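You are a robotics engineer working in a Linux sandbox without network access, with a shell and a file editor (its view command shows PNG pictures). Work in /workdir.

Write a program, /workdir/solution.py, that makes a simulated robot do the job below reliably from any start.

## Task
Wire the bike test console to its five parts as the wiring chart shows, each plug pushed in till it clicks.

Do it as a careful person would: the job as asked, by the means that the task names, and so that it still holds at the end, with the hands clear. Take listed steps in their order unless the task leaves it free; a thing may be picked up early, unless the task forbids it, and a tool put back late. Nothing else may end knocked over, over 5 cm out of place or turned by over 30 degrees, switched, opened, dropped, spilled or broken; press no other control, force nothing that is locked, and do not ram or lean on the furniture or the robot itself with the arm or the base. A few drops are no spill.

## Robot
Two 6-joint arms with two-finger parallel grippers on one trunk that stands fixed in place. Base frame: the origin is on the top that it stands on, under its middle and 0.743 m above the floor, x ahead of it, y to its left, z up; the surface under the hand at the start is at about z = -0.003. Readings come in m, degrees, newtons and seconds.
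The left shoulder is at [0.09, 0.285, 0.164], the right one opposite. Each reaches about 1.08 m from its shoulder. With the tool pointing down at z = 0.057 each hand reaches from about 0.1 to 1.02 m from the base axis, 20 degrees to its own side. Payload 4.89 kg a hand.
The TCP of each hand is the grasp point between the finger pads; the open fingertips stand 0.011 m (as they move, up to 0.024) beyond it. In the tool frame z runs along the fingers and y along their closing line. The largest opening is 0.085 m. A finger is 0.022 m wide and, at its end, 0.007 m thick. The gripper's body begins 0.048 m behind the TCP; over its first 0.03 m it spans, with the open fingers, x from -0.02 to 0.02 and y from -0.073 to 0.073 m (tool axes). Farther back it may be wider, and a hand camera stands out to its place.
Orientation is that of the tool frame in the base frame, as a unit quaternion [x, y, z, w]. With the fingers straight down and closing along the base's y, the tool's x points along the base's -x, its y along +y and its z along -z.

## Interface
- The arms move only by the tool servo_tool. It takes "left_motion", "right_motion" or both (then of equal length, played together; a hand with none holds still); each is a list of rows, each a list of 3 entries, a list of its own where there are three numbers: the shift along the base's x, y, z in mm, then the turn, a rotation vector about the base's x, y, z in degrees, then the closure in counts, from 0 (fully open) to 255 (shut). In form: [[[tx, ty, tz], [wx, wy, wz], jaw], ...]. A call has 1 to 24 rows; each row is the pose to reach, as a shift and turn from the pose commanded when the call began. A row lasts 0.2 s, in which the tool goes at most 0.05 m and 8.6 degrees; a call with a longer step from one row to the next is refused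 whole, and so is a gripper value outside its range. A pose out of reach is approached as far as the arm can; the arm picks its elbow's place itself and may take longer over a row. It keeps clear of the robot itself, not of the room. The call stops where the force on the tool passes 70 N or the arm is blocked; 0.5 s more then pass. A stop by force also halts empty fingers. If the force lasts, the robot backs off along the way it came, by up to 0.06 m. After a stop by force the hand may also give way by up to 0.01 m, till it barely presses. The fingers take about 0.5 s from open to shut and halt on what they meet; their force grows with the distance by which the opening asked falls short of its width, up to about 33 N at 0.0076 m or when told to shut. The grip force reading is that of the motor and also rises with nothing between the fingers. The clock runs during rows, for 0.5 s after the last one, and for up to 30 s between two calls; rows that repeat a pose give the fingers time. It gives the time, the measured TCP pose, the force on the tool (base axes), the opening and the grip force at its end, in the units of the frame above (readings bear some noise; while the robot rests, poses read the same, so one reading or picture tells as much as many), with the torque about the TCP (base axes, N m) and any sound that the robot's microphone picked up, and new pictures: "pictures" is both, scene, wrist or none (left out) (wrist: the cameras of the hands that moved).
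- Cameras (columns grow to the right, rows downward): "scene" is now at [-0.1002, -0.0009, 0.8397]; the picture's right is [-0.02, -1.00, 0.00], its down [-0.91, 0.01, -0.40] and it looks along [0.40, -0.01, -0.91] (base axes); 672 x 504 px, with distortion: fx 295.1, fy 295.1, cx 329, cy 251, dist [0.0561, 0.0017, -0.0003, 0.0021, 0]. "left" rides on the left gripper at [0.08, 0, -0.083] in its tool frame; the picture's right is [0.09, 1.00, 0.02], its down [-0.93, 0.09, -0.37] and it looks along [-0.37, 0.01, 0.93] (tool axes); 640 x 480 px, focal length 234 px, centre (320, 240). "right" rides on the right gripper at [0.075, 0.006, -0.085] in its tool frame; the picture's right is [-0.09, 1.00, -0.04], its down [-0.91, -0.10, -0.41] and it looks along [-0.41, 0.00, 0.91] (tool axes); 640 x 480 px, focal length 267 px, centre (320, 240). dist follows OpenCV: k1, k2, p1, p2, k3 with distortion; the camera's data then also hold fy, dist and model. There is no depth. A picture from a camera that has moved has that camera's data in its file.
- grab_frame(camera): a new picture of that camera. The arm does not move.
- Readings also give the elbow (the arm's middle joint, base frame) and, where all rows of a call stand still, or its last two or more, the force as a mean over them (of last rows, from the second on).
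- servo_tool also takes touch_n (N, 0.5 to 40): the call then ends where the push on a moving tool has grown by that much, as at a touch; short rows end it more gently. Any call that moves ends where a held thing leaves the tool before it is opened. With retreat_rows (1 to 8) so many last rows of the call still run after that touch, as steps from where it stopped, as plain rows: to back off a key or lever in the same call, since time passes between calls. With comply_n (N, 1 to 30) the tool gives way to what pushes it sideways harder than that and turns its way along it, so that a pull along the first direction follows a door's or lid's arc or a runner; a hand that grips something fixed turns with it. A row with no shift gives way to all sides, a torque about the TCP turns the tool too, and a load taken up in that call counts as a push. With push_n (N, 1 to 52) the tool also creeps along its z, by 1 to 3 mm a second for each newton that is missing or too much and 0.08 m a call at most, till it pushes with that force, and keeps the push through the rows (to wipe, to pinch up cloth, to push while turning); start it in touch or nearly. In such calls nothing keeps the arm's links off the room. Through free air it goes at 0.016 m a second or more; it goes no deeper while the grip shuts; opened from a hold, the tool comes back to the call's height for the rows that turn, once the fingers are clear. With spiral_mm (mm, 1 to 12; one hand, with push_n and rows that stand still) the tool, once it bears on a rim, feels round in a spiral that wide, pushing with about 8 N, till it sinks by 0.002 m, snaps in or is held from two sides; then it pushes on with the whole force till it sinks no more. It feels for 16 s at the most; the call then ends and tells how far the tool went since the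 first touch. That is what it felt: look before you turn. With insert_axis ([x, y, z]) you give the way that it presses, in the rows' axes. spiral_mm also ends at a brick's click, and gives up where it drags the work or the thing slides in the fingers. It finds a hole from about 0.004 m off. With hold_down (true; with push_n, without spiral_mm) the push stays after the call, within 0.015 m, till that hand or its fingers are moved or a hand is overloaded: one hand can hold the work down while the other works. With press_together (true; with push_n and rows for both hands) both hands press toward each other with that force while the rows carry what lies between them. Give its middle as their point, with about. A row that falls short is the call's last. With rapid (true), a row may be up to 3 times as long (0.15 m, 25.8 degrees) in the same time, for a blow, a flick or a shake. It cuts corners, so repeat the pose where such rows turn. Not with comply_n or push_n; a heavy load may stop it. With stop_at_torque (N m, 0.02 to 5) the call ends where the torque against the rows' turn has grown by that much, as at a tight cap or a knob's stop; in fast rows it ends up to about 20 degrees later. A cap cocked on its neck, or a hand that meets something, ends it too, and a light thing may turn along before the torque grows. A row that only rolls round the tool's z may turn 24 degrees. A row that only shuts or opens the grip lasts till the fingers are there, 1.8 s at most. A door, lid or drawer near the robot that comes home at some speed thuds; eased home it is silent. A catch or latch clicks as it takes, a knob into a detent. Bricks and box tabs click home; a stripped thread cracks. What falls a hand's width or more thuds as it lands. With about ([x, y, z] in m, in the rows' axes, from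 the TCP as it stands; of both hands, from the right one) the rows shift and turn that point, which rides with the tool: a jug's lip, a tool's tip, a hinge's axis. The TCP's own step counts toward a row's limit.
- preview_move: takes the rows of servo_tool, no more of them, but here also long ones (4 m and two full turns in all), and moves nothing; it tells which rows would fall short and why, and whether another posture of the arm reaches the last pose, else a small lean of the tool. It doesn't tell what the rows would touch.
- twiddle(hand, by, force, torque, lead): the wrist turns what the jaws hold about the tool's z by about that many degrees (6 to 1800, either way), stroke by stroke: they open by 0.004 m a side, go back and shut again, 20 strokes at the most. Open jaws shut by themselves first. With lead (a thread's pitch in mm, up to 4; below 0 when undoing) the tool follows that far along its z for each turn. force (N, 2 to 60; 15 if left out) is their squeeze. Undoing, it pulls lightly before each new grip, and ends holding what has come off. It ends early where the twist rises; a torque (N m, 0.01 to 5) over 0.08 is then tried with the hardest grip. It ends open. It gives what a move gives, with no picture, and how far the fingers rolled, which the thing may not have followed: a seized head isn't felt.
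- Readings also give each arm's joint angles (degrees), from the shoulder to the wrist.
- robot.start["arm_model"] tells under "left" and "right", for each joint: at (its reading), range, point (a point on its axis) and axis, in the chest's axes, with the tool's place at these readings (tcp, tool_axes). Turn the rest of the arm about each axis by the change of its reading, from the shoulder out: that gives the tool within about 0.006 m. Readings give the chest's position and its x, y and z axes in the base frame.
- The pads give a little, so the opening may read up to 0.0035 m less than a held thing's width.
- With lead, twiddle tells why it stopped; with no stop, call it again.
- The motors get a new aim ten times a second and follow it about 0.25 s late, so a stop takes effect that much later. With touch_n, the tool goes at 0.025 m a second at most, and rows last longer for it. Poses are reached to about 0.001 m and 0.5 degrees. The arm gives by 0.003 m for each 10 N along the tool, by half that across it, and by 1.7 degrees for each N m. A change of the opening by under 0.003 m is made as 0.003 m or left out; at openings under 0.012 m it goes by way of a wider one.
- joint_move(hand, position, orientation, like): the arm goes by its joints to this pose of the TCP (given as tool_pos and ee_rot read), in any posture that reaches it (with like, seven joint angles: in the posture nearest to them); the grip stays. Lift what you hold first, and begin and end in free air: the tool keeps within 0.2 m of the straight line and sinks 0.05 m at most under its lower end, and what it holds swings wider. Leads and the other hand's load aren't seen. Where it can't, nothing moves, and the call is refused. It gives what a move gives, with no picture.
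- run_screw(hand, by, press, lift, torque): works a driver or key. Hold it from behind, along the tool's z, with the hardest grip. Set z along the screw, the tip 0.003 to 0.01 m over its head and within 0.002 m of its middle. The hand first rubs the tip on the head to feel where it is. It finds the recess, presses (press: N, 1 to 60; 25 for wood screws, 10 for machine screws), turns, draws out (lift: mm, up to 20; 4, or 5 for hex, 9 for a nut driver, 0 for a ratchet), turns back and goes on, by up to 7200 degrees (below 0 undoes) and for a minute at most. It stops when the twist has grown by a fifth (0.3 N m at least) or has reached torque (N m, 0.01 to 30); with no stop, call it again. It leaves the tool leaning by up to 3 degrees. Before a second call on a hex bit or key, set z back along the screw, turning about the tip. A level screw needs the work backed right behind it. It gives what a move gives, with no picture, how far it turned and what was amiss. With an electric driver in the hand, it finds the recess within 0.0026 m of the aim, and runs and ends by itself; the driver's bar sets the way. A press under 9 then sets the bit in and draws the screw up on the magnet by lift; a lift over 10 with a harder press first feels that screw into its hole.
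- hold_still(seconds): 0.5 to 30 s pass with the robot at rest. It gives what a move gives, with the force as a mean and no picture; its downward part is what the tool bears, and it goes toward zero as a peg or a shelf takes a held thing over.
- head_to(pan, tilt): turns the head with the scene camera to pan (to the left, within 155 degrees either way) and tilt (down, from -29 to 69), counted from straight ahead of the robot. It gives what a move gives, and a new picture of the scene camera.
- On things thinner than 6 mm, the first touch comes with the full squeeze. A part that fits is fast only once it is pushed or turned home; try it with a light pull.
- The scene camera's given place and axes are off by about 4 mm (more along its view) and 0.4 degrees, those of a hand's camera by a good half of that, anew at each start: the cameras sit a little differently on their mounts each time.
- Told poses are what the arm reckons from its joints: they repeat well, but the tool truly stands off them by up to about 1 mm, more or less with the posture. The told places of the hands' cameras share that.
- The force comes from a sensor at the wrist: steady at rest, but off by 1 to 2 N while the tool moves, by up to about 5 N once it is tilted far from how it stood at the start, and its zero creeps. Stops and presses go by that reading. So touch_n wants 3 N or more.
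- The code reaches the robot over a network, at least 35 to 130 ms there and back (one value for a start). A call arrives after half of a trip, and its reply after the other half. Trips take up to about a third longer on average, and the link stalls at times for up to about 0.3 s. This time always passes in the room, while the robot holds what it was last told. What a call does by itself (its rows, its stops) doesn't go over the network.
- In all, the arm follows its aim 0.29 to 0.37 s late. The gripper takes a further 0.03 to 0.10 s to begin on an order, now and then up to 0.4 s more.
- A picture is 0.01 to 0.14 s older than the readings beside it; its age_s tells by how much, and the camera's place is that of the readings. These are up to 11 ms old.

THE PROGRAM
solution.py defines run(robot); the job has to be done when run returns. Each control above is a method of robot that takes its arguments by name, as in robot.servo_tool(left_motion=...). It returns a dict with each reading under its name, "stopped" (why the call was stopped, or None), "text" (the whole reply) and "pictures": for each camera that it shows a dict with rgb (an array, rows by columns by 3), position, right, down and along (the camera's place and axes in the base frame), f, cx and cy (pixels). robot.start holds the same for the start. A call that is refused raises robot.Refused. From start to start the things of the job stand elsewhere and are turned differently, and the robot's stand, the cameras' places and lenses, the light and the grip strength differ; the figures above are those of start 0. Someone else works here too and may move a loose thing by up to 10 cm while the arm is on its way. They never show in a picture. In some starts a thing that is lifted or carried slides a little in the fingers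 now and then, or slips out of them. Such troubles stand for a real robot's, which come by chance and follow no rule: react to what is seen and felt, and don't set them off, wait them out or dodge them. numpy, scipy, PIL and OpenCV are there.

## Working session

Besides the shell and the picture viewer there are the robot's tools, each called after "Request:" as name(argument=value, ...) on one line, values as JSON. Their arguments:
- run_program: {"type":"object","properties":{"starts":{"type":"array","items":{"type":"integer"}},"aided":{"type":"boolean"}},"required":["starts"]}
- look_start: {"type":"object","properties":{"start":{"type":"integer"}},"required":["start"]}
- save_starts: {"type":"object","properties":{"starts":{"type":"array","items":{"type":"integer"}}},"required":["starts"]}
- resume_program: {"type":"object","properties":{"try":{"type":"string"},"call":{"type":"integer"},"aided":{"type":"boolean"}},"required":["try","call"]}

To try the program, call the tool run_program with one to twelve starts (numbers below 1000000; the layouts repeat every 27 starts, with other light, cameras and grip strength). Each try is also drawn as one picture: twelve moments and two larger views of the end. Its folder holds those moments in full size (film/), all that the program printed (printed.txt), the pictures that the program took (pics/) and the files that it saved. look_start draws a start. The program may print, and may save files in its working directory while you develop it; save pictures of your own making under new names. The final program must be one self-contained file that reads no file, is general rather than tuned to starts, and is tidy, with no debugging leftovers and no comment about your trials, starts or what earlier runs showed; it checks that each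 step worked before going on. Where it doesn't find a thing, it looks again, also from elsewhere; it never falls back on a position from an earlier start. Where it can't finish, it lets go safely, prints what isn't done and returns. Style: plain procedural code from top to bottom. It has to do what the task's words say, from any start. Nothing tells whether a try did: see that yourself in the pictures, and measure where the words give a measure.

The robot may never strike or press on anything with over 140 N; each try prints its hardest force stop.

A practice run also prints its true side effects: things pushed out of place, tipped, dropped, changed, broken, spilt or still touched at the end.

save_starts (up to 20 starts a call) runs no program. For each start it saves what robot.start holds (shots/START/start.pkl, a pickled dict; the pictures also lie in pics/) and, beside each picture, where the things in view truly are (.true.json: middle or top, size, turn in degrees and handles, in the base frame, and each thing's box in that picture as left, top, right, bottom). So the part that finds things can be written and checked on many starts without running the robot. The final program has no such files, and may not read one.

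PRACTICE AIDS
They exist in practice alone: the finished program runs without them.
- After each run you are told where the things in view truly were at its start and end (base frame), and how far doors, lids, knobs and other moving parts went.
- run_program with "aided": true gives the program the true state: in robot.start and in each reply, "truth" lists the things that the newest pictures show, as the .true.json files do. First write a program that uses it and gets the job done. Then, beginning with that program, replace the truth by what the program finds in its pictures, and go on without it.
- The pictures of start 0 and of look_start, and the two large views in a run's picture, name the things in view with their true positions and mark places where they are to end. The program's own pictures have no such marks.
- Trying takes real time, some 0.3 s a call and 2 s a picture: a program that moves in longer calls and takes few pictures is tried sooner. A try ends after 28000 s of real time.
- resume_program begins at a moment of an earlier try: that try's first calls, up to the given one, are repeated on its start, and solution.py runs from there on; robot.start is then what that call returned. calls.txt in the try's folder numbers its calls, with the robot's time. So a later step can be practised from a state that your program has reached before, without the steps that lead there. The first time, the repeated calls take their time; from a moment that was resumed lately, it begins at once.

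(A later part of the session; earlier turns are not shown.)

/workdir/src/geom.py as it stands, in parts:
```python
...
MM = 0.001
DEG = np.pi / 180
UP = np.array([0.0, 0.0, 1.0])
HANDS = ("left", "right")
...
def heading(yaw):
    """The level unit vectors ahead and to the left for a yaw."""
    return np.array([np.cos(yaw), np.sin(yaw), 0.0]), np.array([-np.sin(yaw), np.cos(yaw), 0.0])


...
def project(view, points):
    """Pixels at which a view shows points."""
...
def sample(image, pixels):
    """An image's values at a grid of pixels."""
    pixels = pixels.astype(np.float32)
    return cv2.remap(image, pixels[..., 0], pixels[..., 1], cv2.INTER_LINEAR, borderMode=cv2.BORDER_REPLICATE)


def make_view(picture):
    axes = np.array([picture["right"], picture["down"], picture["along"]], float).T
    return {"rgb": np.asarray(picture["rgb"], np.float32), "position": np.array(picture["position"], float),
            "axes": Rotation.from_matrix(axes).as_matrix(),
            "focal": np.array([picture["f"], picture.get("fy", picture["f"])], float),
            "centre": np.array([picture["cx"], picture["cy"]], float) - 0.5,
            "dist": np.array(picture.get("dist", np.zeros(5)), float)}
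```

Request:
run_program(starts=[0,1,4,5,8,10], aided=true)

```text
start 0: the program ran to its end; ended at 45 s after 21 calls; force stops 0; side effects: none; picture: runs/007_start0/film.png
truly, at the start (base frame, m): red lead middle [0.278, 0.323, -0.001]; red plug middle [0.428, 0.386, 0.003], turned -64.0 degrees; red plug middle [0.335, 0.306, 0.003], turned -47.0 degrees; blue lead middle [0.164, 0.104, 0.001]; blue plug middle [0.268, 0.125, 0.003], turned -104.0 degrees; blue plug middle [0.275, 0.053, 0.003], turned -95.0 degrees; yellow lead middle [0.173, -0.257, -0.001]; yellow plug middle [0.31, -0.249, 0.004], turned -59.0 degrees; yellow plug middle [0.248, -0.307, 0.003], turned -107.0 degrees; green lead middle [0.125, 0.201, 0.0]; green plug middle [0.211, 0.237, 0.003], turned -100.0 degrees; green plug middle [0.266, 0.146, 0.004], turned -94.0 degrees; white lead middle [0.179, -0.064, -0.001]; white plug middle [0.291, -0.071, 0.003], turned -98.0 degrees; white plug middle [0.288, -0.098, 0.003], turned -104.0 degrees; wiring chart middle [0.591, -0.013, 0.211], turned -101.0 degrees
truly, at the end (base frame, m): red lead middle [0.278, 0.323, -0.001]; red plug middle [0.428, 0.386, 0.003], turned -64.0 degrees; red plug middle [0.335, 0.306, 0.003], turned -47.0 degrees; blue lead middle [0.164, 0.104, 0.001]; blue plug middle [0.268, 0.125, 0.003], turned -104.0 degrees; blue plug middle [0.275, 0.053, 0.003], turned -95.0 degrees; yellow lead middle [0.173, -0.257, -0.001]; yellow plug middle [0.31, -0.249, 0.004], turned -59.0 degrees; yellow plug middle [0.248, -0.307, 0.003], turned -107.0 degrees; green lead middle [0.125, 0.201, 0.0]; green plug middle [0.211, 0.237, 0.003], turned -100.0 degrees; green plug middle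 [0.266, 0.146, 0.004], turned -94.0 degrees; white lead middle [0.179, -0.064, -0.001]; white plug middle [0.291, -0.071, 0.003], turned -98.0 degrees; white plug middle [0.288, -0.098, 0.003], turned -104.0 degrees

start 1: the program ran to its end; ended at 44 s after 21 calls; force stops 0; side effects: none; picture: runs/007_start1/film.png
truly, at the start (base frame, m): red lead middle [0.206, 0.23, -0.002]; red plug middle [0.311, 0.326, 0.001], turned -50.0 degrees; red plug middle [0.286, 0.258, 0.001], turned -54.0 degrees; blue lead middle [0.24, 0.002, -0.004]; blue plug middle [0.35, 0.042, 0.001], turned -82.0 degrees; blue plug middle [0.357, -0.005, 0.001], turned -83.0 degrees; yellow lead middle [0.26, -0.338, -0.004]; yellow plug middle [0.415, -0.303, 0.001], turned -81.0 degrees; yellow plug middle [0.328, -0.357, 0.001], turned -83.0 degrees; green lead middle [0.237, 0.153, -0.002]; green plug middle [0.307, 0.134, 0.001], turned -136.0 degrees; green plug middle [0.36, 0.079, 0.001], turned -113.0 degrees; white lead middle [0.288, -0.054, -0.001]; white plug middle [0.432, -0.025, 0.001], turned -75.0 degrees; white plug middle [0.374, -0.077, 0.001], turned -101.0 degrees; wiring chart middle [0.656, 0.044, 0.195], turned -77.0 degrees
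truly, at the end (base frame, m): red lead middle [0.206, 0.23, -0.002]; red plug middle [0.311, 0.326, 0.001], turned -50.0 degrees; red plug middle [0.286, 0.258, 0.001], turned -54.0 degrees; blue lead middle [0.24, 0.002, -0.004]; blue plug middle [0.35, 0.042, 0.001], turned -82.0 degrees; blue plug middle [0.357, -0.005, 0.001], turned -83.0 degrees; yellow lead middle [0.26, -0.338, -0.004]; yellow plug middle [0.415, -0.303, 0.001], turned -81.0 degrees; yellow plug middle [0.328, -0.357, 0.001], turned -83.0 degrees; green lead middle [0.237, 0.153, -0.002]; green plug middle [0.307, 0.134, 0.001], turned -136.0 degrees; green plug middle [0.36, 0.079, 0.001], turned -113.0 degrees; white lead middle [0.288, -0.054, -0.001]; white plug middle [0.432, -0.025, 0.001], turned -75.0 degrees; white plug middle [0.374, -0.077, 0.001], turned -101.0 degrees

start 4: the program ran to its end; ended at 48 s after 21 calls; force stops 0; side effects: none; picture: runs/007_start4/film.png
truly, at the start (base frame, m): red lead middle [0.207, 0.259, 0.001]; red plug middle [0.323, 0.302, 0.005], turned -80.0 degrees; red plug middle [0.304, 0.276, 0.005], turned -61.0 degrees; blue lead middle [0.243, -0.015, 0.003]; blue plug middle [0.343, 0.044, 0.005], turned -84.0 degrees; blue plug middle [0.357, 0.0, 0.005], turned -64.0 degrees; yellow lead middle [0.272, -0.427, 0.001]; yellow plug middle [0.361, -0.36, 0.005], turned -75.0 degrees; yellow plug middle [0.399, -0.421, 0.005], turned -72.0 degrees; green lead middle [0.217, 0.103, 0.004]; green plug middle [0.294, 0.21, 0.005], turned -66.0 degrees; green plug middle [0.34, 0.11, 0.005], turned -67.0 degrees; white lead middle [0.366, -0.267, 0.001]; white plug middle [0.469, -0.248, 0.005], turned -108.0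 degrees; white plug middle [0.486, -0.32, 0.005], turned -94.0 degrees; wiring chart middle [0.649, -0.014, 0.192], turned -76.0 degrees
truly, at the end (base frame, m): red lead middle [0.207, 0.259, 0.001]; red plug middle [0.323, 0.302, 0.005], turned -80.0 degrees; red plug middle [0.304, 0.276, 0.005], turned -61.0 degrees; blue lead middle [0.243, -0.015, 0.003]; blue plug middle [0.343, 0.044, 0.005], turned -84.0 degrees; blue plug middle [0.357, 0.0, 0.005], turned -64.0 degrees; yellow lead middle [0.272, -0.427, 0.001]; yellow plug middle [0.361, -0.36, 0.005], turned -75.0 degrees; yellow plug middle [0.399, -0.421, 0.005], turned -72.0 degrees; green lead middle [0.217, 0.103, 0.004]; green plug middle [0.294, 0.21, 0.005], turned -66.0 degrees; green plug middle [0.34, 0.11, 0.005], turned -67.0 degrees; white lead middle [0.366, -0.267, 0.001]; white plug middle [0.469, -0.248, 0.005], turned -108.0 degrees; white plug middle [0.486, -0.32, 0.005], turned -94.0 degrees

start 5: the program ran to its end; ended at 45 s after 21 calls; force stops 0; side effects: none; picture: runs/007_start5/film.png
truly, at the start (base frame, m): red lead middle [0.31, 0.317, -0.005]; red plug middle [0.423, 0.373, -0.001], turned -76.0 degrees; red plug middle [0.388, 0.349, -0.001], turned -39.0 degrees; blue lead middle [0.279, -0.043, -0.004]; blue plug middle [0.348, 0.084, -0.001], turned -16.0 degrees; blue plug middle [0.37, -0.01, -0.001], turned -51.0 degrees; yellow lead middle [0.216, -0.289, -0.004]; yellow plug middle [0.318, -0.266, -0.001], turned -122.0 degrees; yellow plug middle [0.324, -0.324, -0.001], turned -109.0 degrees; green lead middle [0.28, 0.184, -0.005]; green plug middle [0.412, 0.209, -0.001], turned -84.0 degrees; green plug middle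 [0.364, 0.193, -0.001], turned -71.0 degrees; white lead middle [0.231, -0.198, -0.005]; white plug middle [0.292, -0.142, -0.001], turned -82.0 degrees; white plug middle [0.379, -0.182, -0.001], turned -59.0 degrees; wiring chart middle [0.668, -0.017, 0.198], turned -90.0 degrees
truly, at the end (base frame, m): red lead middle [0.31, 0.317, -0.005]; red plug middle [0.423, 0.373, -0.001], turned -76.0 degrees; red plug middle [0.388, 0.349, -0.001], turned -39.0 degrees; blue lead middle [0.279, -0.043, -0.004]; blue plug middle [0.348, 0.084, -0.001], turned -16.0 degrees; blue plug middle [0.37, -0.01, -0.001], turned -51.0 degrees; yellow lead middle [0.216, -0.289, -0.004]; yellow plug middle [0.318, -0.266, -0.001], turned -122.0 degrees; yellow plug middle [0.324, -0.324, -0.001], turned -109.0 degrees; green lead middle [0.28, 0.184, -0.005]; green plug middle [0.412, 0.209, -0.001], turned -84.0 degrees; green plug middle [0.364, 0.193, -0.001], turned -71.0 degrees; white lead middle [0.231, -0.198, -0.005]; white plug middle [0.292, -0.142, -0.001], turned -82.0 degrees; white plug middle [0.379, -0.182, -0.001], turned -59.0 degrees

start 8: the program ran to its end; ended at 47 s after 21 calls; force stops 0; side effects: none; picture: runs/007_start8/film.png
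truly, at the start (base frame, m): red lead middle [0.371, 0.443, 0.0]; red plug middle [0.466, 0.376, 0.005], turned -175.0 degrees; red plug middle [0.435, 0.37, 0.005], turned -114.0 degrees; blue lead middle [0.339, 0.078, 0.001]; blue plug middle [0.471, 0.029, 0.005], turned -104.0 degrees; blue plug middle [0.409, 0.021, 0.005], turned -117.0 degrees; yellow lead middle [0.291, -0.355, 0.0]; yellow plug middle [0.36, -0.252, 0.005], turned -39.0 degrees; yellow plug middle [0.393, -0.296, 0.005], turned -55.0 degrees; green lead middle [0.33, 0.204, 0.0]; green plug middle [0.434, 0.24, 0.005], turned -90.0 degrees; green plug middle [0.454, 0.132, 0.005], turned -125.0 degrees; white lead middle [0.245, -0.085, 0.0]; white plug middle [0.362, -0.145, 0.005], turned -115.0 degrees; white plug middle [0.318, -0.162, 0.005], turned -132.0 degrees; wiring chart middle [0.705, -0.03, 0.198], turned -99.0 degrees
truly, at the end (base frame, m): red lead middle [0.371, 0.443, 0.0]; red plug middle [0.466, 0.376, 0.005], turned -175.0 degrees; red plug middle [0.435, 0.37, 0.005], turned -114.0 degrees; blue lead middle [0.339, 0.078, 0.001]; blue plug middle [0.471, 0.029, 0.005], turned -104.0 degrees; blue plug middle [0.409, 0.021, 0.005], turned -117.0 degrees; yellow lead middle [0.291, -0.355, 0.0]; yellow plug middle [0.36, -0.252, 0.005], turned -39.0 degrees; yellow plug middle [0.393, -0.296, 0.005], turned -55.0 degrees; green lead middle [0.33, 0.204, 0.0]; green plug middle [0.434, 0.24, 0.005], turned -90.0 degrees; green plug middle [0.454, 0.132, 0.005], turned -125.0 degrees; white lead middle [0.245, -0.085, 0.0]; white plug middle [0.362, -0.145, 0.005], turned -115.0 degrees; white plug middle [0.318, -0.162, 0.005], turned -132.0 degrees

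start 10: the program ran to its end; ended at 47 s after 21 calls; force stops 0; side effects: none; picture: runs/007_start10/film.png
truly, at the start (base frame, m): red lead middle [0.242, 0.441, 0.003]; red plug middle [0.235, 0.344, 0.006], turned 172.0 degrees; red plug middle [0.299, 0.343, 0.006], turned -173.0 degrees; blue lead middle [0.24, 0.017, 0.002]; blue plug middle [0.33, 0.094, 0.006], turned -61.0 degrees; blue plug middle [0.353, 0.051, 0.006], turned -61.0 degrees; yellow lead middle [0.297, -0.23, 0.002]; yellow plug middle [0.423, -0.271, 0.006], turned -128.0 degrees; yellow plug middle [0.357, -0.331, 0.006], turned -127.0 degrees; green lead middle [0.291, 0.181, 0.002]; green plug middle [0.408, 0.194, 0.006], turned -101.0 degrees; green plug middle [0.387, 0.156, 0.006], turned -77.0 degrees; white lead middle [0.231, -0.058, 0.003]; white plug middle [0.344, 0.003, 0.006], turned -68.0 degrees; white plug middle [0.351, -0.104, 0.006], turned -103.0 degrees; wiring chart middle [0.652, 0.046, 0.188], turned -91.0 degrees
truly, at the end (base frame, m): red lead middle [0.242, 0.441, 0.003]; red plug middle [0.235, 0.344, 0.006], turned 172.0 degrees; red plug middle [0.299, 0.343, 0.006], turned -173.0 degrees; blue lead middle [0.24, 0.017, 0.002]; blue plug middle [0.33, 0.094, 0.006], turned -61.0 degrees; blue plug middle [0.353, 0.051, 0.006], turned -61.0 degrees; yellow lead middle [0.297, -0.23, 0.002]; yellow plug middle [0.423, -0.271, 0.006], turned -128.0 degrees; yellow plug middle [0.357, -0.331, 0.006], turned -127.0 degrees; green lead middle [0.291, 0.181, 0.002]; green plug middle [0.408, 0.194, 0.006], turned -101.0 degrees; green plug middle [0.387, 0.156, 0.006], turned -77.0 degrees; white lead middle [0.231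, -0.058, 0.003]; white plug middle [0.344, 0.003, 0.006], turned -68.0 degrees; white plug middle [0.351, -0.104, 0.006], turned -103.0 degrees
```

```bash
cd /workdir; ls runs/007_start0/pics/*.png | tr '\n' ' '; ls runs/007_start0; python3 - <<'EOF'
import pickle,cv2,numpy as np
rows=[]
for s in (0,1,10):
    yaw,c,log=pickle.load(open(f'runs/007_start{s}/log.pkl','rb'))
    h='left' if s!=1 else 'right'
    a=[r['pictures'][h]['rgb'][::-1,::-1,::-1] for t,hh,r in log if hh==h and t in('open','half')]
    im=np.hstack([a[0][50:230,130:260],a[0][50:230,390:520],a[1][50:230,250:390]])
    rows.append(cv2.resize((255*(im/255.)**0.6).astype(np.uint8),None,fx=4,fy=4,interpolation=cv2.INTER_CUBIC))
cv2.imwrite('view/a.png',np.vstack(rows[:2]))
EOF
```

```text
runs/007_start0/pics/000_left.png runs/007_start0/pics/000_right.png runs/007_start0/pics/000_scene.png runs/007_start0/pics/004_scene.png runs/007_start0/pics/005_left.png runs/007_start0/pics/007_left.png runs/007_start0/pics/008_left.png runs/007_start0/pics/009_left.png runs/007_start0/pics/011_left.png runs/007_start0/pics/012_left.png runs/007_start0/pics/013_left.png runs/007_start0/pics/015_left.png runs/007_start0/pics/017_right.png runs/007_start0/pics/019_right.png runs/007_start0/pics/020_right.png runs/007_start0/pics/021_right.png runs/007_start0/pics/023_right.png runs/007_start0/pics/024_right.png runs/007_start0/pics/025_right.png runs/007_start0/pics/027_right.png calls.txt
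film
film.png
log.pkl
pics
printed.txt
solution.py
```

View /workdir/view/a.png

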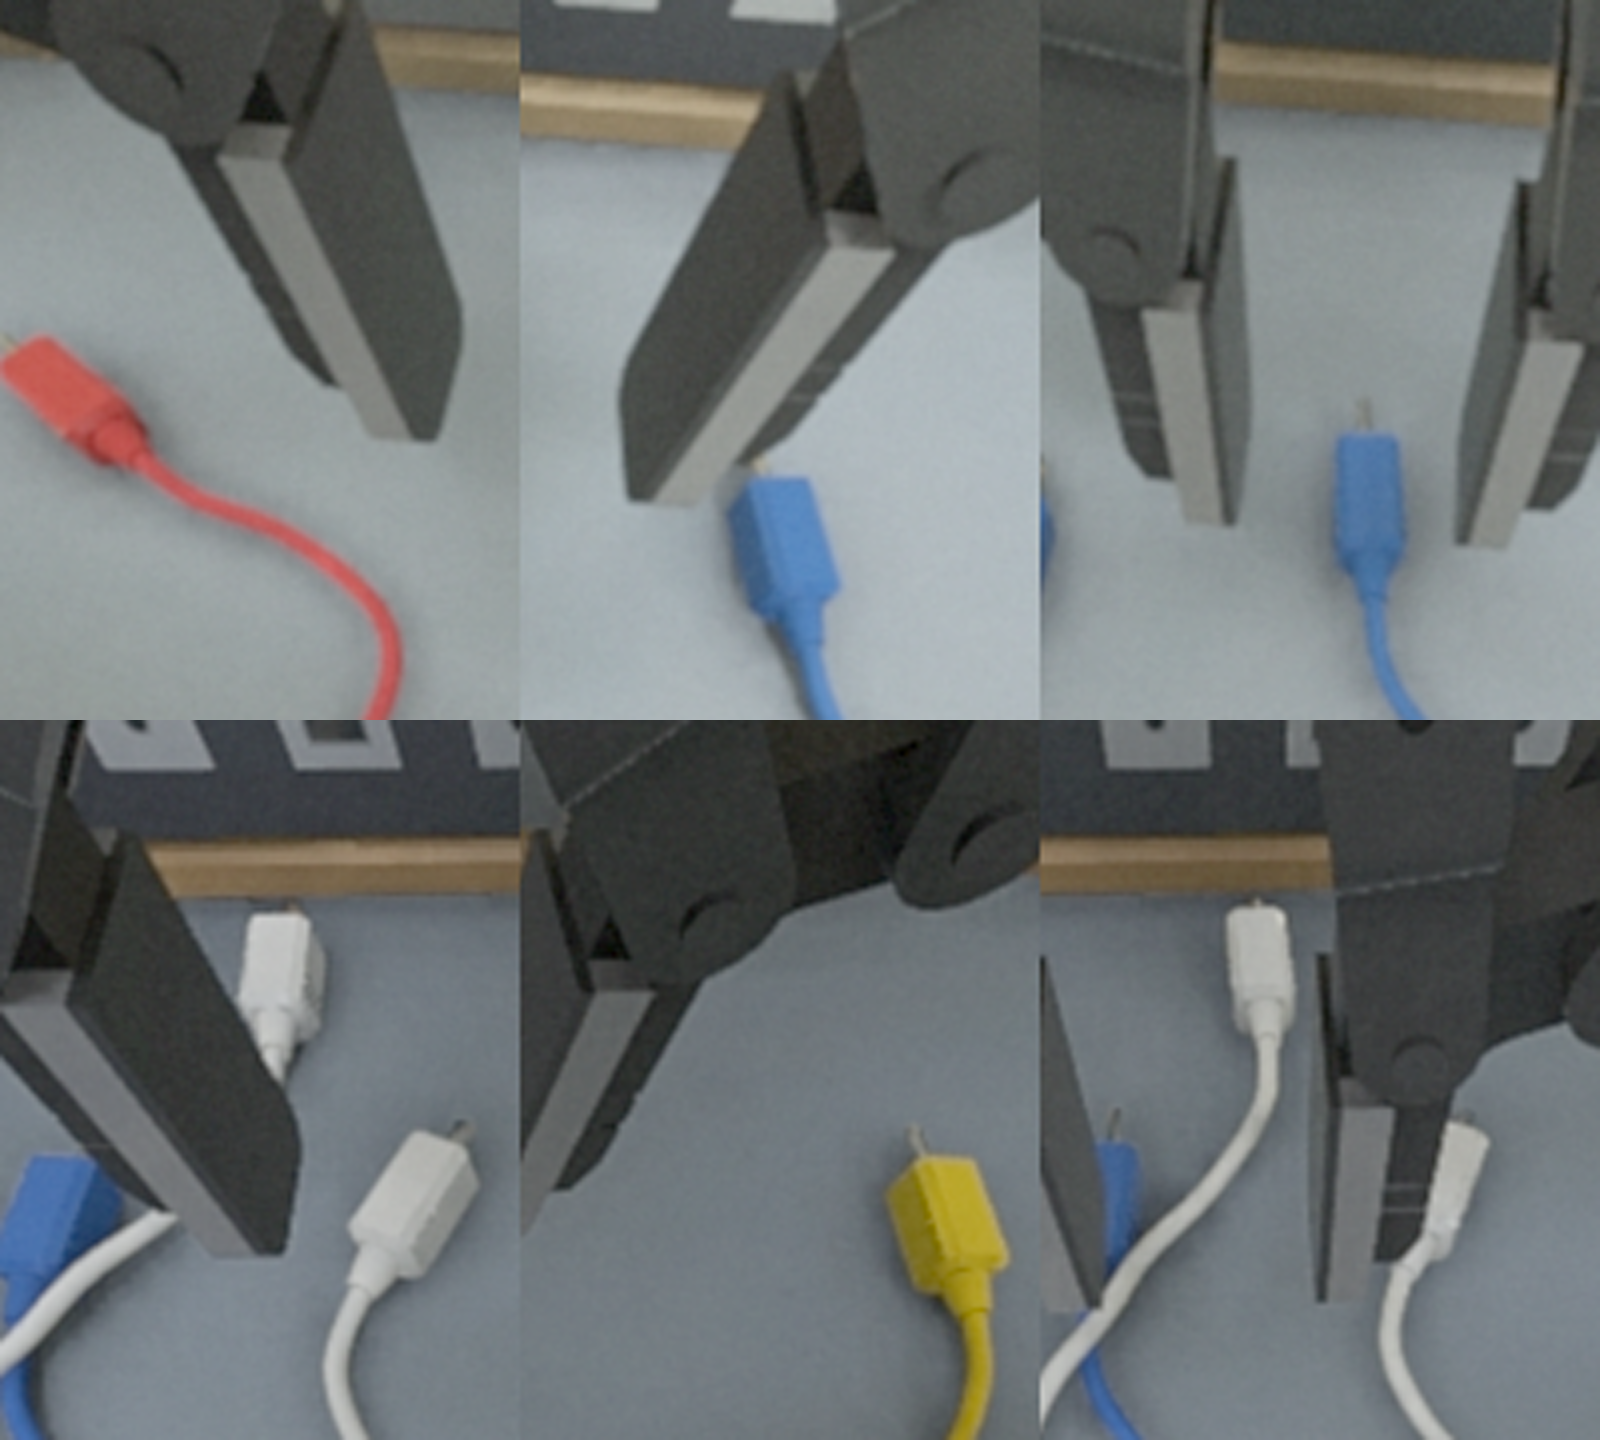

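```bash
cd /workdir && cat > t4.py <<'EOF'
exec(open('src/geom.py').read())
import pickle
np.set_printoptions(precision=3,suppress=True,linewidth=200)
for i in range(14):
    s=pickle.load(open(f'shots/{i}/start.pkl','rb')); o=[]
    for h in HANDS:
        v=make_view(s['pictures'][h]); R=Rotation.from_quat(s[h+'_ee_rot']).as_matrix()
        o+=[(v['position']-s[h+'_tool_pos'])@R,v['axes'][:,2]@R,v['dist'].any()]
    print(i,*o)
rows=[]
for s in (0,1,4,5,8,10):
    yaw,c,log=pickle.load(open(f'runs/007_start{s}/log.pkl','rb')); row=[]
    for t,h,r in log:
        if t in('open','half'):
            v=make_view(r['pictures'][h]); R=Rotation.from_quat(r[h+'_ee_rot']).as_matrix()
            Z,X=np.meshgrid(np.arange(-0.035,0.03,0.0004),np.arange(-0.02,0.02,0.0004),indexing='ij')
            for k in (1,-1):
                P=np.stack([X,X*0+k*r[h+'_finger_gap']/2,Z],-1)@R.T+r[h+'_tool_pos']
                im=255*(sample(v['rgb'],project(v,P))/255)**0.6
                im[::4,[22,77]]=(255,0,0); im[[115 if t=='open' else 145],::4]=(255,0,0)
                row.append(im)
    rows.append(np.hstack(row))
cv2.imwrite('view/a.png',np.hstack([np.vstack(rows[:3]),np.vstack(rows[3:])])[...,::-1].astype(np.uint8))
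EOF
python3 t4.py
```

```text
0 [ 0.081  0.    -0.083] [-0.366  0.014  0.931] False [ 0.075  0.006 -0.086] [-0.41   0.     0.912] False
1 [ 0.075 -0.002 -0.081] [-0.393  0.002  0.919] False [ 0.078 -0.005 -0.083] [-0.379 -0.062  0.923] False
2 [ 0.077 -0.002 -0.081] [-0.408 -0.056  0.911] False [ 0.078  0.004 -0.08 ] [-0.476 -0.046  0.878] False
3 [ 0.073 -0.001 -0.081] [-0.377  0.041  0.925] False [ 0.082 -0.003 -0.081] [-0.374  0.025  0.927] False
4 [ 0.081 -0.004 -0.083] [-0.494 -0.059  0.867] False [ 0.074  0.001 -0.08 ] [-0.399  0.029  0.917] False
5 [ 0.077 -0.002 -0.086] [-0.417 -0.003  0.909] False [ 0.081 -0.004 -0.085] [-0.472 -0.026  0.881] False
6 [ 0.078  0.003 -0.084] [-0.484 -0.008  0.875] False [ 0.076  0.002 -0.086] [-0.505  0.049  0.862] False
7 [ 0.078  0.001 -0.086] [-0.397  0.007  0.918] False [ 0.082  0.006 -0.084] [-0.399  0.025  0.917] False
8 [ 0.081  0.005 -0.081] [-0.487  0.013  0.873] False [ 0.078  0.004 -0.08 ] [-0.451  0.029  0.892] False
9 [ 0.08   0.005 -0.084] [-0.353  0.066  0.933] False [ 0.078  0.004 -0.086] [-0.411  0.06   0.91 ] False
10 [ 0.076  0.001 -0.081] [-0.484  0.024  0.875] False [ 0.08   0.002 -0.081] [-0.457 -0.054  0.888] False
11 [ 0.076 -0.004 -0.08 ] [-0.455 -0.029  0.89 ] False [ 0.079  0.003 -0.083] [-0.439 -0.001  0.899] False
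12 [ 0.085  0.004 -0.087] [-0.374  0.022  0.927] False [ 0.073 -0.002 -0.081] [-0.49   0.058  0.87 ] False
13 [ 0.081 -0.004 -0.083] [-0.47  -0.001  0.882] False [ 0.079 -0.002 -0.086] [-0.492 -0.044  0.869] False
```

View /workdir/view/a.png

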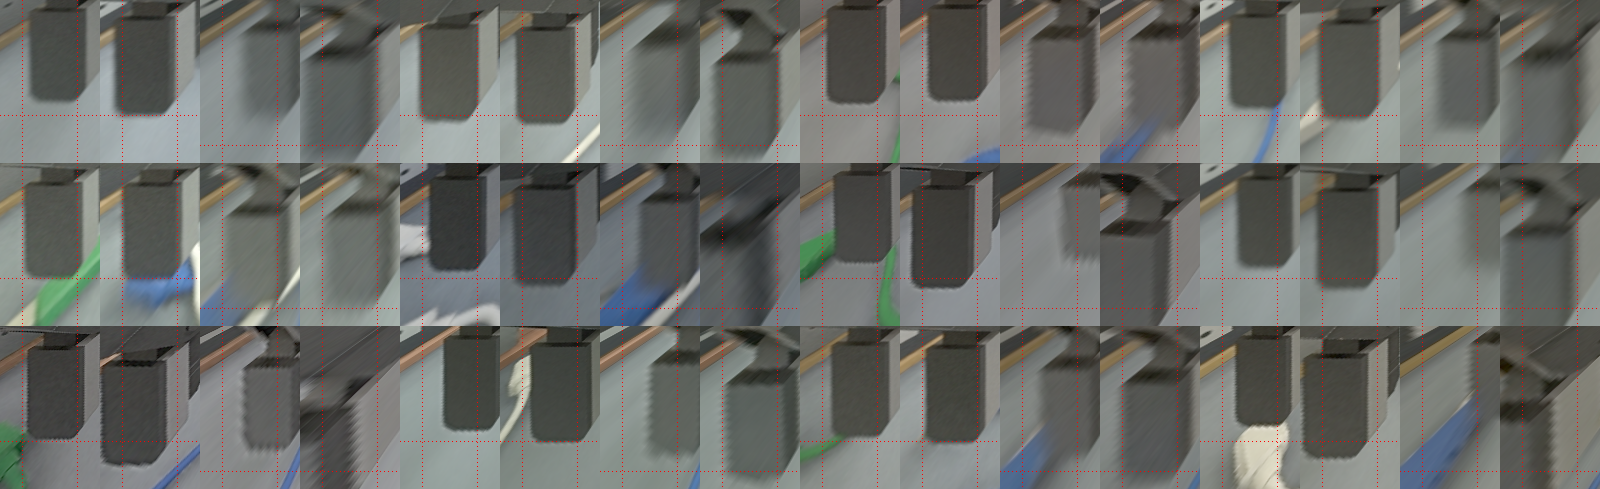

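```bash
cd /workdir && cat > t5.py <<'EOF'
exec(open('src/geom.py').read())
import pickle,time
np.set_printoptions(precision=2,suppress=True,linewidth=200)
def pad_edges(gap,w=0.011,zt=0.011,t=0.0013,dg=0):
    P=[];O=[]
    for k in (1,-1):
        y=k*(gap/2+dg)
        for z in np.linspace(zt-0.028,zt-0.004,12): P.append([-w,y,z]); O.append([0,0,1,-1,0,0])
        for z in np.linspace(zt-0.034,zt-0.004,12): P.append([w,y+k*t,z]); O.append([0,0,1,1,0,0])
        for x in np.linspace(-0.008,0.008,12): P.append([x,y,zt]); O.append([1,0,0,0,0,1])
    return np.array(P),np.array(O,float)
def shifted(v,x): return dict(v,position=v['position']+x[:3],axes=Rotation.from_rotvec(x[3:]).as_matrix()@v['axes'])
def normals(v,P,O):
    uv=project(v,P); t=project(v,P+1e-4*O[:,:3])-uv; o=project(v,P+1e-4*O[:,3:])-uv
    n=t[:,::-1]*[1,-1]; n/=np.linalg.norm(n,axis=1)[:,None]; return uv,n*np.sign((n*o).sum(1))[:,None]
obs=[]
for s in (0,1,4,5,8,10):
    yaw,c,log=pickle.load(open(f'runs/007_start{s}/log.pkl','rb'))
    for t,h,r in log:
        if t=='open':
            t0=time.time()
            v=make_view(r['pictures'][h]); R=Rotation.from_quat(r[h+'_ee_rot']).as_matrix()
            v['position']=(v['position']-r[h+'_tool_pos'])@R; v['axes']=R.T@v['axes']
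            g=v['rgb'].max(2); lg=np.log(cv2.GaussianBlur(g,(0,0),0.7)+5)
            P,O=pad_edges(r[h+'_finger_gap']); uv,n=normals(v,P,O)
            G=np.stack(np.meshgrid(*[np.arange(-7,7.1,0.7)*MM]*3),-1).reshape(-1,1,3)
            U=project(v,P-G); sc=np.clip(sample(lg,U+1.2*n)-sample(lg,U-1.2*n),-0.4,0.4).mean(1)
            x=np.r_[G[sc.argmax(),0],0,0,0]
            for it in range(2):
                uv,n=normals(shifted(v,x),P,O); d=np.arange(-2.5,2.6,0.25)
                prof=sample(g,uv[:,None]+d[:,None]*n[:,None]); gr=np.diff(prof,axis=1); gr=np.clip(gr-0.3*gr.max(1)[:,None],0,None)+1e-9
                e=uv+n*((gr*(d[1:]-0.125)).sum(1)/gr.sum(1))[:,None]
                f=lambda x: np.r_[((project(shifted(v,x),P)-e)*n).sum(1)/0.3,x[:3]/0.003,x[3:]/(0.15*DEG)]
                x=least_squares(f,x,loss='cauchy',x_scale=0.001).x
            print(s,h,r[h+'_finger_gap'],round(sc.max(),2),x[:3]/MM,x[3:]/DEG,(x[:3]/MM)@v['axes'],np.median(abs(f(x)))*0.3,np.median(f(x)[:72].reshape(6,12),1)*0.3,round(time.time()-t0,2))
            obs.append((v,e,n,r[h+'_finger_gap'],x))
def F(z):
    out=[]
    for i,(v,e,n,gap,_) in enumerate(obs):
        x=z[4+6*i:10+6*i]; P,O=pad_edges(gap,*z[:4])
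        out+=[((project(shifted(v,x),P)-e)*n).sum(1)/0.3,x[:3]/0.002,x[3:]/(0.15*DEG)]
    return np.concatenate(out+[[z[3]/0.0001]])
z=least_squares(F,np.r_[0.011,0.011,0.0013,0,np.concatenate([o[4] for o in obs])],loss='soft_l1',x_scale=0.001).x
print(z[:4]/MM); print(z[4:].reshape(-1,6)/([MM]*3+[DEG]*3))
EOF
python3 t5.py
```

```text
0 left 0.0851 0.4 [ 0.73 -1.06  2.69] [ 0.01 -0.01  0.17] [-0.93 -1.75  2.22] 0.13097455533794963 [ 0.31  0.11 -0.03  0.18  0.16  0.02] 0.09
0 right 0.0851 0.4 [ 2.4  -0.3  -3.16] [-0.06 -0.    0.04] [-0.38 -0.86 -3.87] 0.0706193687212419 [ 0.06  0.02 -0.06  0.07  0.07  0.01] 0.06
1 left 0.0853 0.4 [ 0.03  0.07 -0.18] [-0.01 -0.02  0.15] [ 0.08  0.04 -0.18] 0.12067531515552588 [ 0.14  0.12 -0.05  0.11  0.06  0.01] 0.05
1 right 0.0853 0.4 [ 0.26 -1.71  0.37] [-0.18  0.03 -0.01] [-1.7  -0.31  0.35] 0.08164130192722964 [-0.07 -0.   -0.02 -0.01 -0.02  0.01] 0.05
4 left 0.0852 0.4 [ 2.55 -2.33 -3.68] [-0.07  0.07  0.02] [-2.55 -0.62 -4.32] 0.1643991432650229 [-0.15 -0.12 -0.02 -0.2  -0.13  0.03] 0.04
4 right 0.0852 0.4 [-5.54 -1.54  1.98] [-0.3  -0.05  0.11] [-1.72  4.25  3.99] 0.09955344895718236 [-0.09 -0.06 -0.04 -0.15 -0.05  0.02] 0.05
5 left 0.0851 0.4 [-1.63  0.03  5.08] [-0.14  0.03  0.06] [ 0.03 -0.64  5.29] 0.10451634606079414 [-0.07 -0.03  0.01 -0.06 -0.01  0.08] 0.05
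5 right 0.0851 0.4 [-0.23 -0.75  0.8 ] [0.07 0.   0.06] [-0.74 -0.12  0.83] 0.10417003694335619 [ 0.21  0.08  0.06  0.12  0.07 -0.02] 0.04
8 left 0.0851 0.4 [ 0.16 -1.57  0.79] [ 0.41  0.07 -0.01] [-1.52 -0.66  0.6 ] 0.11893251450446911 [-0.12 -0.08  0.   -0.09 -0.05  0.02] 0.05
8 right 0.0851 0.4 [-1.1  -1.56 -0.2 ] [ 0.12 -0.    0.12] [-1.6   1.02  0.27] 0.13407302003000773 [ 0.27  0.14  0.01  0.12  0.1  -0.03] 0.05
10 left 0.0851 0.4 [-2.05 -0.34  0.46] [0.06 0.02 0.09] [-0.51  1.54  1.39] 0.07141491050640912 [ 0.1   0.05 -0.03  0.05  0.05  0.02] 0.05
10 right 0.0851 0.4 [ 1.24 -2.88 -0.33] [0.03 0.05 0.02] [-2.95 -0.89 -0.7 ] 0.12404093068642286 [-0.13 -0.07 -0.04 -0.21 -0.01  0.01] 0.05
[11.01 10.57  1.27 -0.  ]
[[ 0.68 -1.01  2.28  0.02 -0.    0.19]
 [ 2.36 -0.31 -3.57 -0.07  0.    0.03]
 [-0.01  0.02 -0.6  -0.02 -0.02  0.13]
 [ 0.23 -1.7  -0.04 -0.17  0.03 -0.02]
 [ 2.54 -2.31 -4.07 -0.07  0.06  0.03]
 [-5.55 -1.43  1.59 -0.26 -0.06  0.15]
 [-1.66  0.06  4.67 -0.13  0.04  0.07]
 [-0.26 -0.75  0.4   0.08 -0.    0.06]
 [ 0.12 -1.63  0.39  0.39  0.07 -0.03]
 [-1.12 -1.5  -0.58  0.13 -0.02  0.14]
 [-2.08 -0.34  0.05  0.06  0.02  0.09]
 [ 1.2  -2.84 -0.75  0.03  0.06  0.05]]
```

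```bash
cd /workdir && cat > src/calib.py <<'EOF'


def pad_outline(gap):
    """Points on the dark edges of both open pads in the tool frame, with each edge's direction and outward side."""
    rows = []
    for side in (1, -1):
        inner, back = side * gap / 2, side * (gap / 2 + 1.3 * MM)
        rows += [[-PAD_HALF, inner, OPEN_TIP - z, 0, 0, 1, -1, 0, 0] for z in np.linspace(4, 28, 12) * MM]
        rows += [[PAD_HALF, back, OPEN_TIP - z, 0, 0, 1, 1, 0, 0] for z in np.linspace(4, 34, 12) * MM]
        rows += [[x, inner, OPEN_TIP, 1, 0, 0, 0, 0, 1] for x in np.linspace(-8, 8, 12) * MM]
    return np.split(np.array(rows), 3, axis=1)


def shifted(view, error):
    return dict(view, position=view["position"] + error[:3],
                axes=Rotation.from_rotvec(error[3:]).as_matrix() @ view["axes"])


def edge_normals(view, points, tangents, outward):
    pixels = project(view, points)
    normals = (project(view, points + 1e-4 * tangents) - pixels)[:, ::-1] * [1, -1]
    normals /= np.linalg.norm(normals, axis=1, keepdims=True) + 1e-12
    away = project(view, points + 1e-4 * outward) - pixels
    return pixels, normals * np.sign((normals * away).sum(1, keepdims=True))


def mount_error(view, gap):
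    """How far a hand camera sits off its told place, from a view of its own open pads (all in the tool frame).

    Also returns the share of the pads' outline that fits."""
    bright = view["rgb"].max(2)
    level = np.log(cv2.GaussianBlur(bright, (0, 0), 0.7) + 5)
    points, tangents, outward = pad_outline(gap)
    _, normals = edge_normals(view, points, tangents, outward)
    shifts = np.stack(np.meshgrid(*[np.arange(-9, 9.1, 0.75) * MM] * 3), -1).reshape(-1, 1, 3)
    pixels = project(view, points - shifts)
    steps = sample(level, pixels + 1.2 * normals) - sample(level, pixels - 1.2 * normals)
    error = np.r_[shifts[np.tanh(steps / 0.4).mean(1).argmax(), 0], 0, 0, 0]
    offsets = np.arange(-2.5, 2.6, 0.25)
    for _ in range(2):
        pixels, normals = edge_normals(shifted(view, error), points, tangents, outward)
        rise = np.diff(sample(bright, pixels[:, None] + offsets[:, None] * normals[:, None]), axis=1)
        rise = np.clip(rise - 0.3 * rise.max(1, keepdims=True), 0, None) + 1e-9
        edge = pixels + normals * (rise @ (offsets[1:] - 0.125) / rise.sum(1))[:, None]

        def misfit(guess):
            across = ((project(shifted(view, guess), points) - edge) * normals).sum(1)
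            return np.r_[across / 0.3, guess[:3] / (3 * MM), guess[3:] / (0.15 * DEG)]

        error = least_squares(misfit, error, loss="cauchy", x_scale=MM).x
    return error, np.mean(np.abs(misfit(error)[:-6]) < 2)
EOF
cat > t6.py <<'EOF'
exec(open('src/geom.py').read()); PAD_HALF=0.011; OPEN_TIP=0.0107
exec(open('src/calib.py').read())
import pickle,time
np.set_printoptions(precision=2,suppress=True,linewidth=200)
def load(s):
    yaw,c,log=pickle.load(open(f'runs/007_start{s}/log.pkl','rb')); err={}; out=[]
    for t,h,r in log:
        v=make_view(r['pictures'][h])
        if h!='scene':
            R=Rotation.from_quat(r[h+'_ee_rot']).as_matrix()
            if t=='open': err[h],q=mount_error(dict(v,position=(v['position']-r[h+'_tool_pos'])@R,axes=R.T@v['axes']),r[h+'_finger_gap'])
            v=shifted(v,np.r_[R@err[h][:3],R@err[h][3:]])
        out.append((t,h,v,r))
    return yaw,c,out
if __name__=='__main__':
    rows=[]
    for s in (1,10):
        yaw,c,out=load(s); n,l=heading(yaw)
        Z,B=np.meshgrid(np.arange(0.075,0,-0.00055),np.arange(0.42,-0.46,-0.00055),indexing='ij')
        for t,h,v,r in [o for o in out if o[0]=='survey'][1:(8 if s==1 else 4)]:
            rows.append(sample(v['rgb'],project(v,c+B[...,None]*l+Z[...,None]*UP)))
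    cv2.imwrite('view/a.png',np.vstack(rows)[...,::-1].astype(np.uint8))
EOF
python3 t6.py
```

```text
(no output)
```

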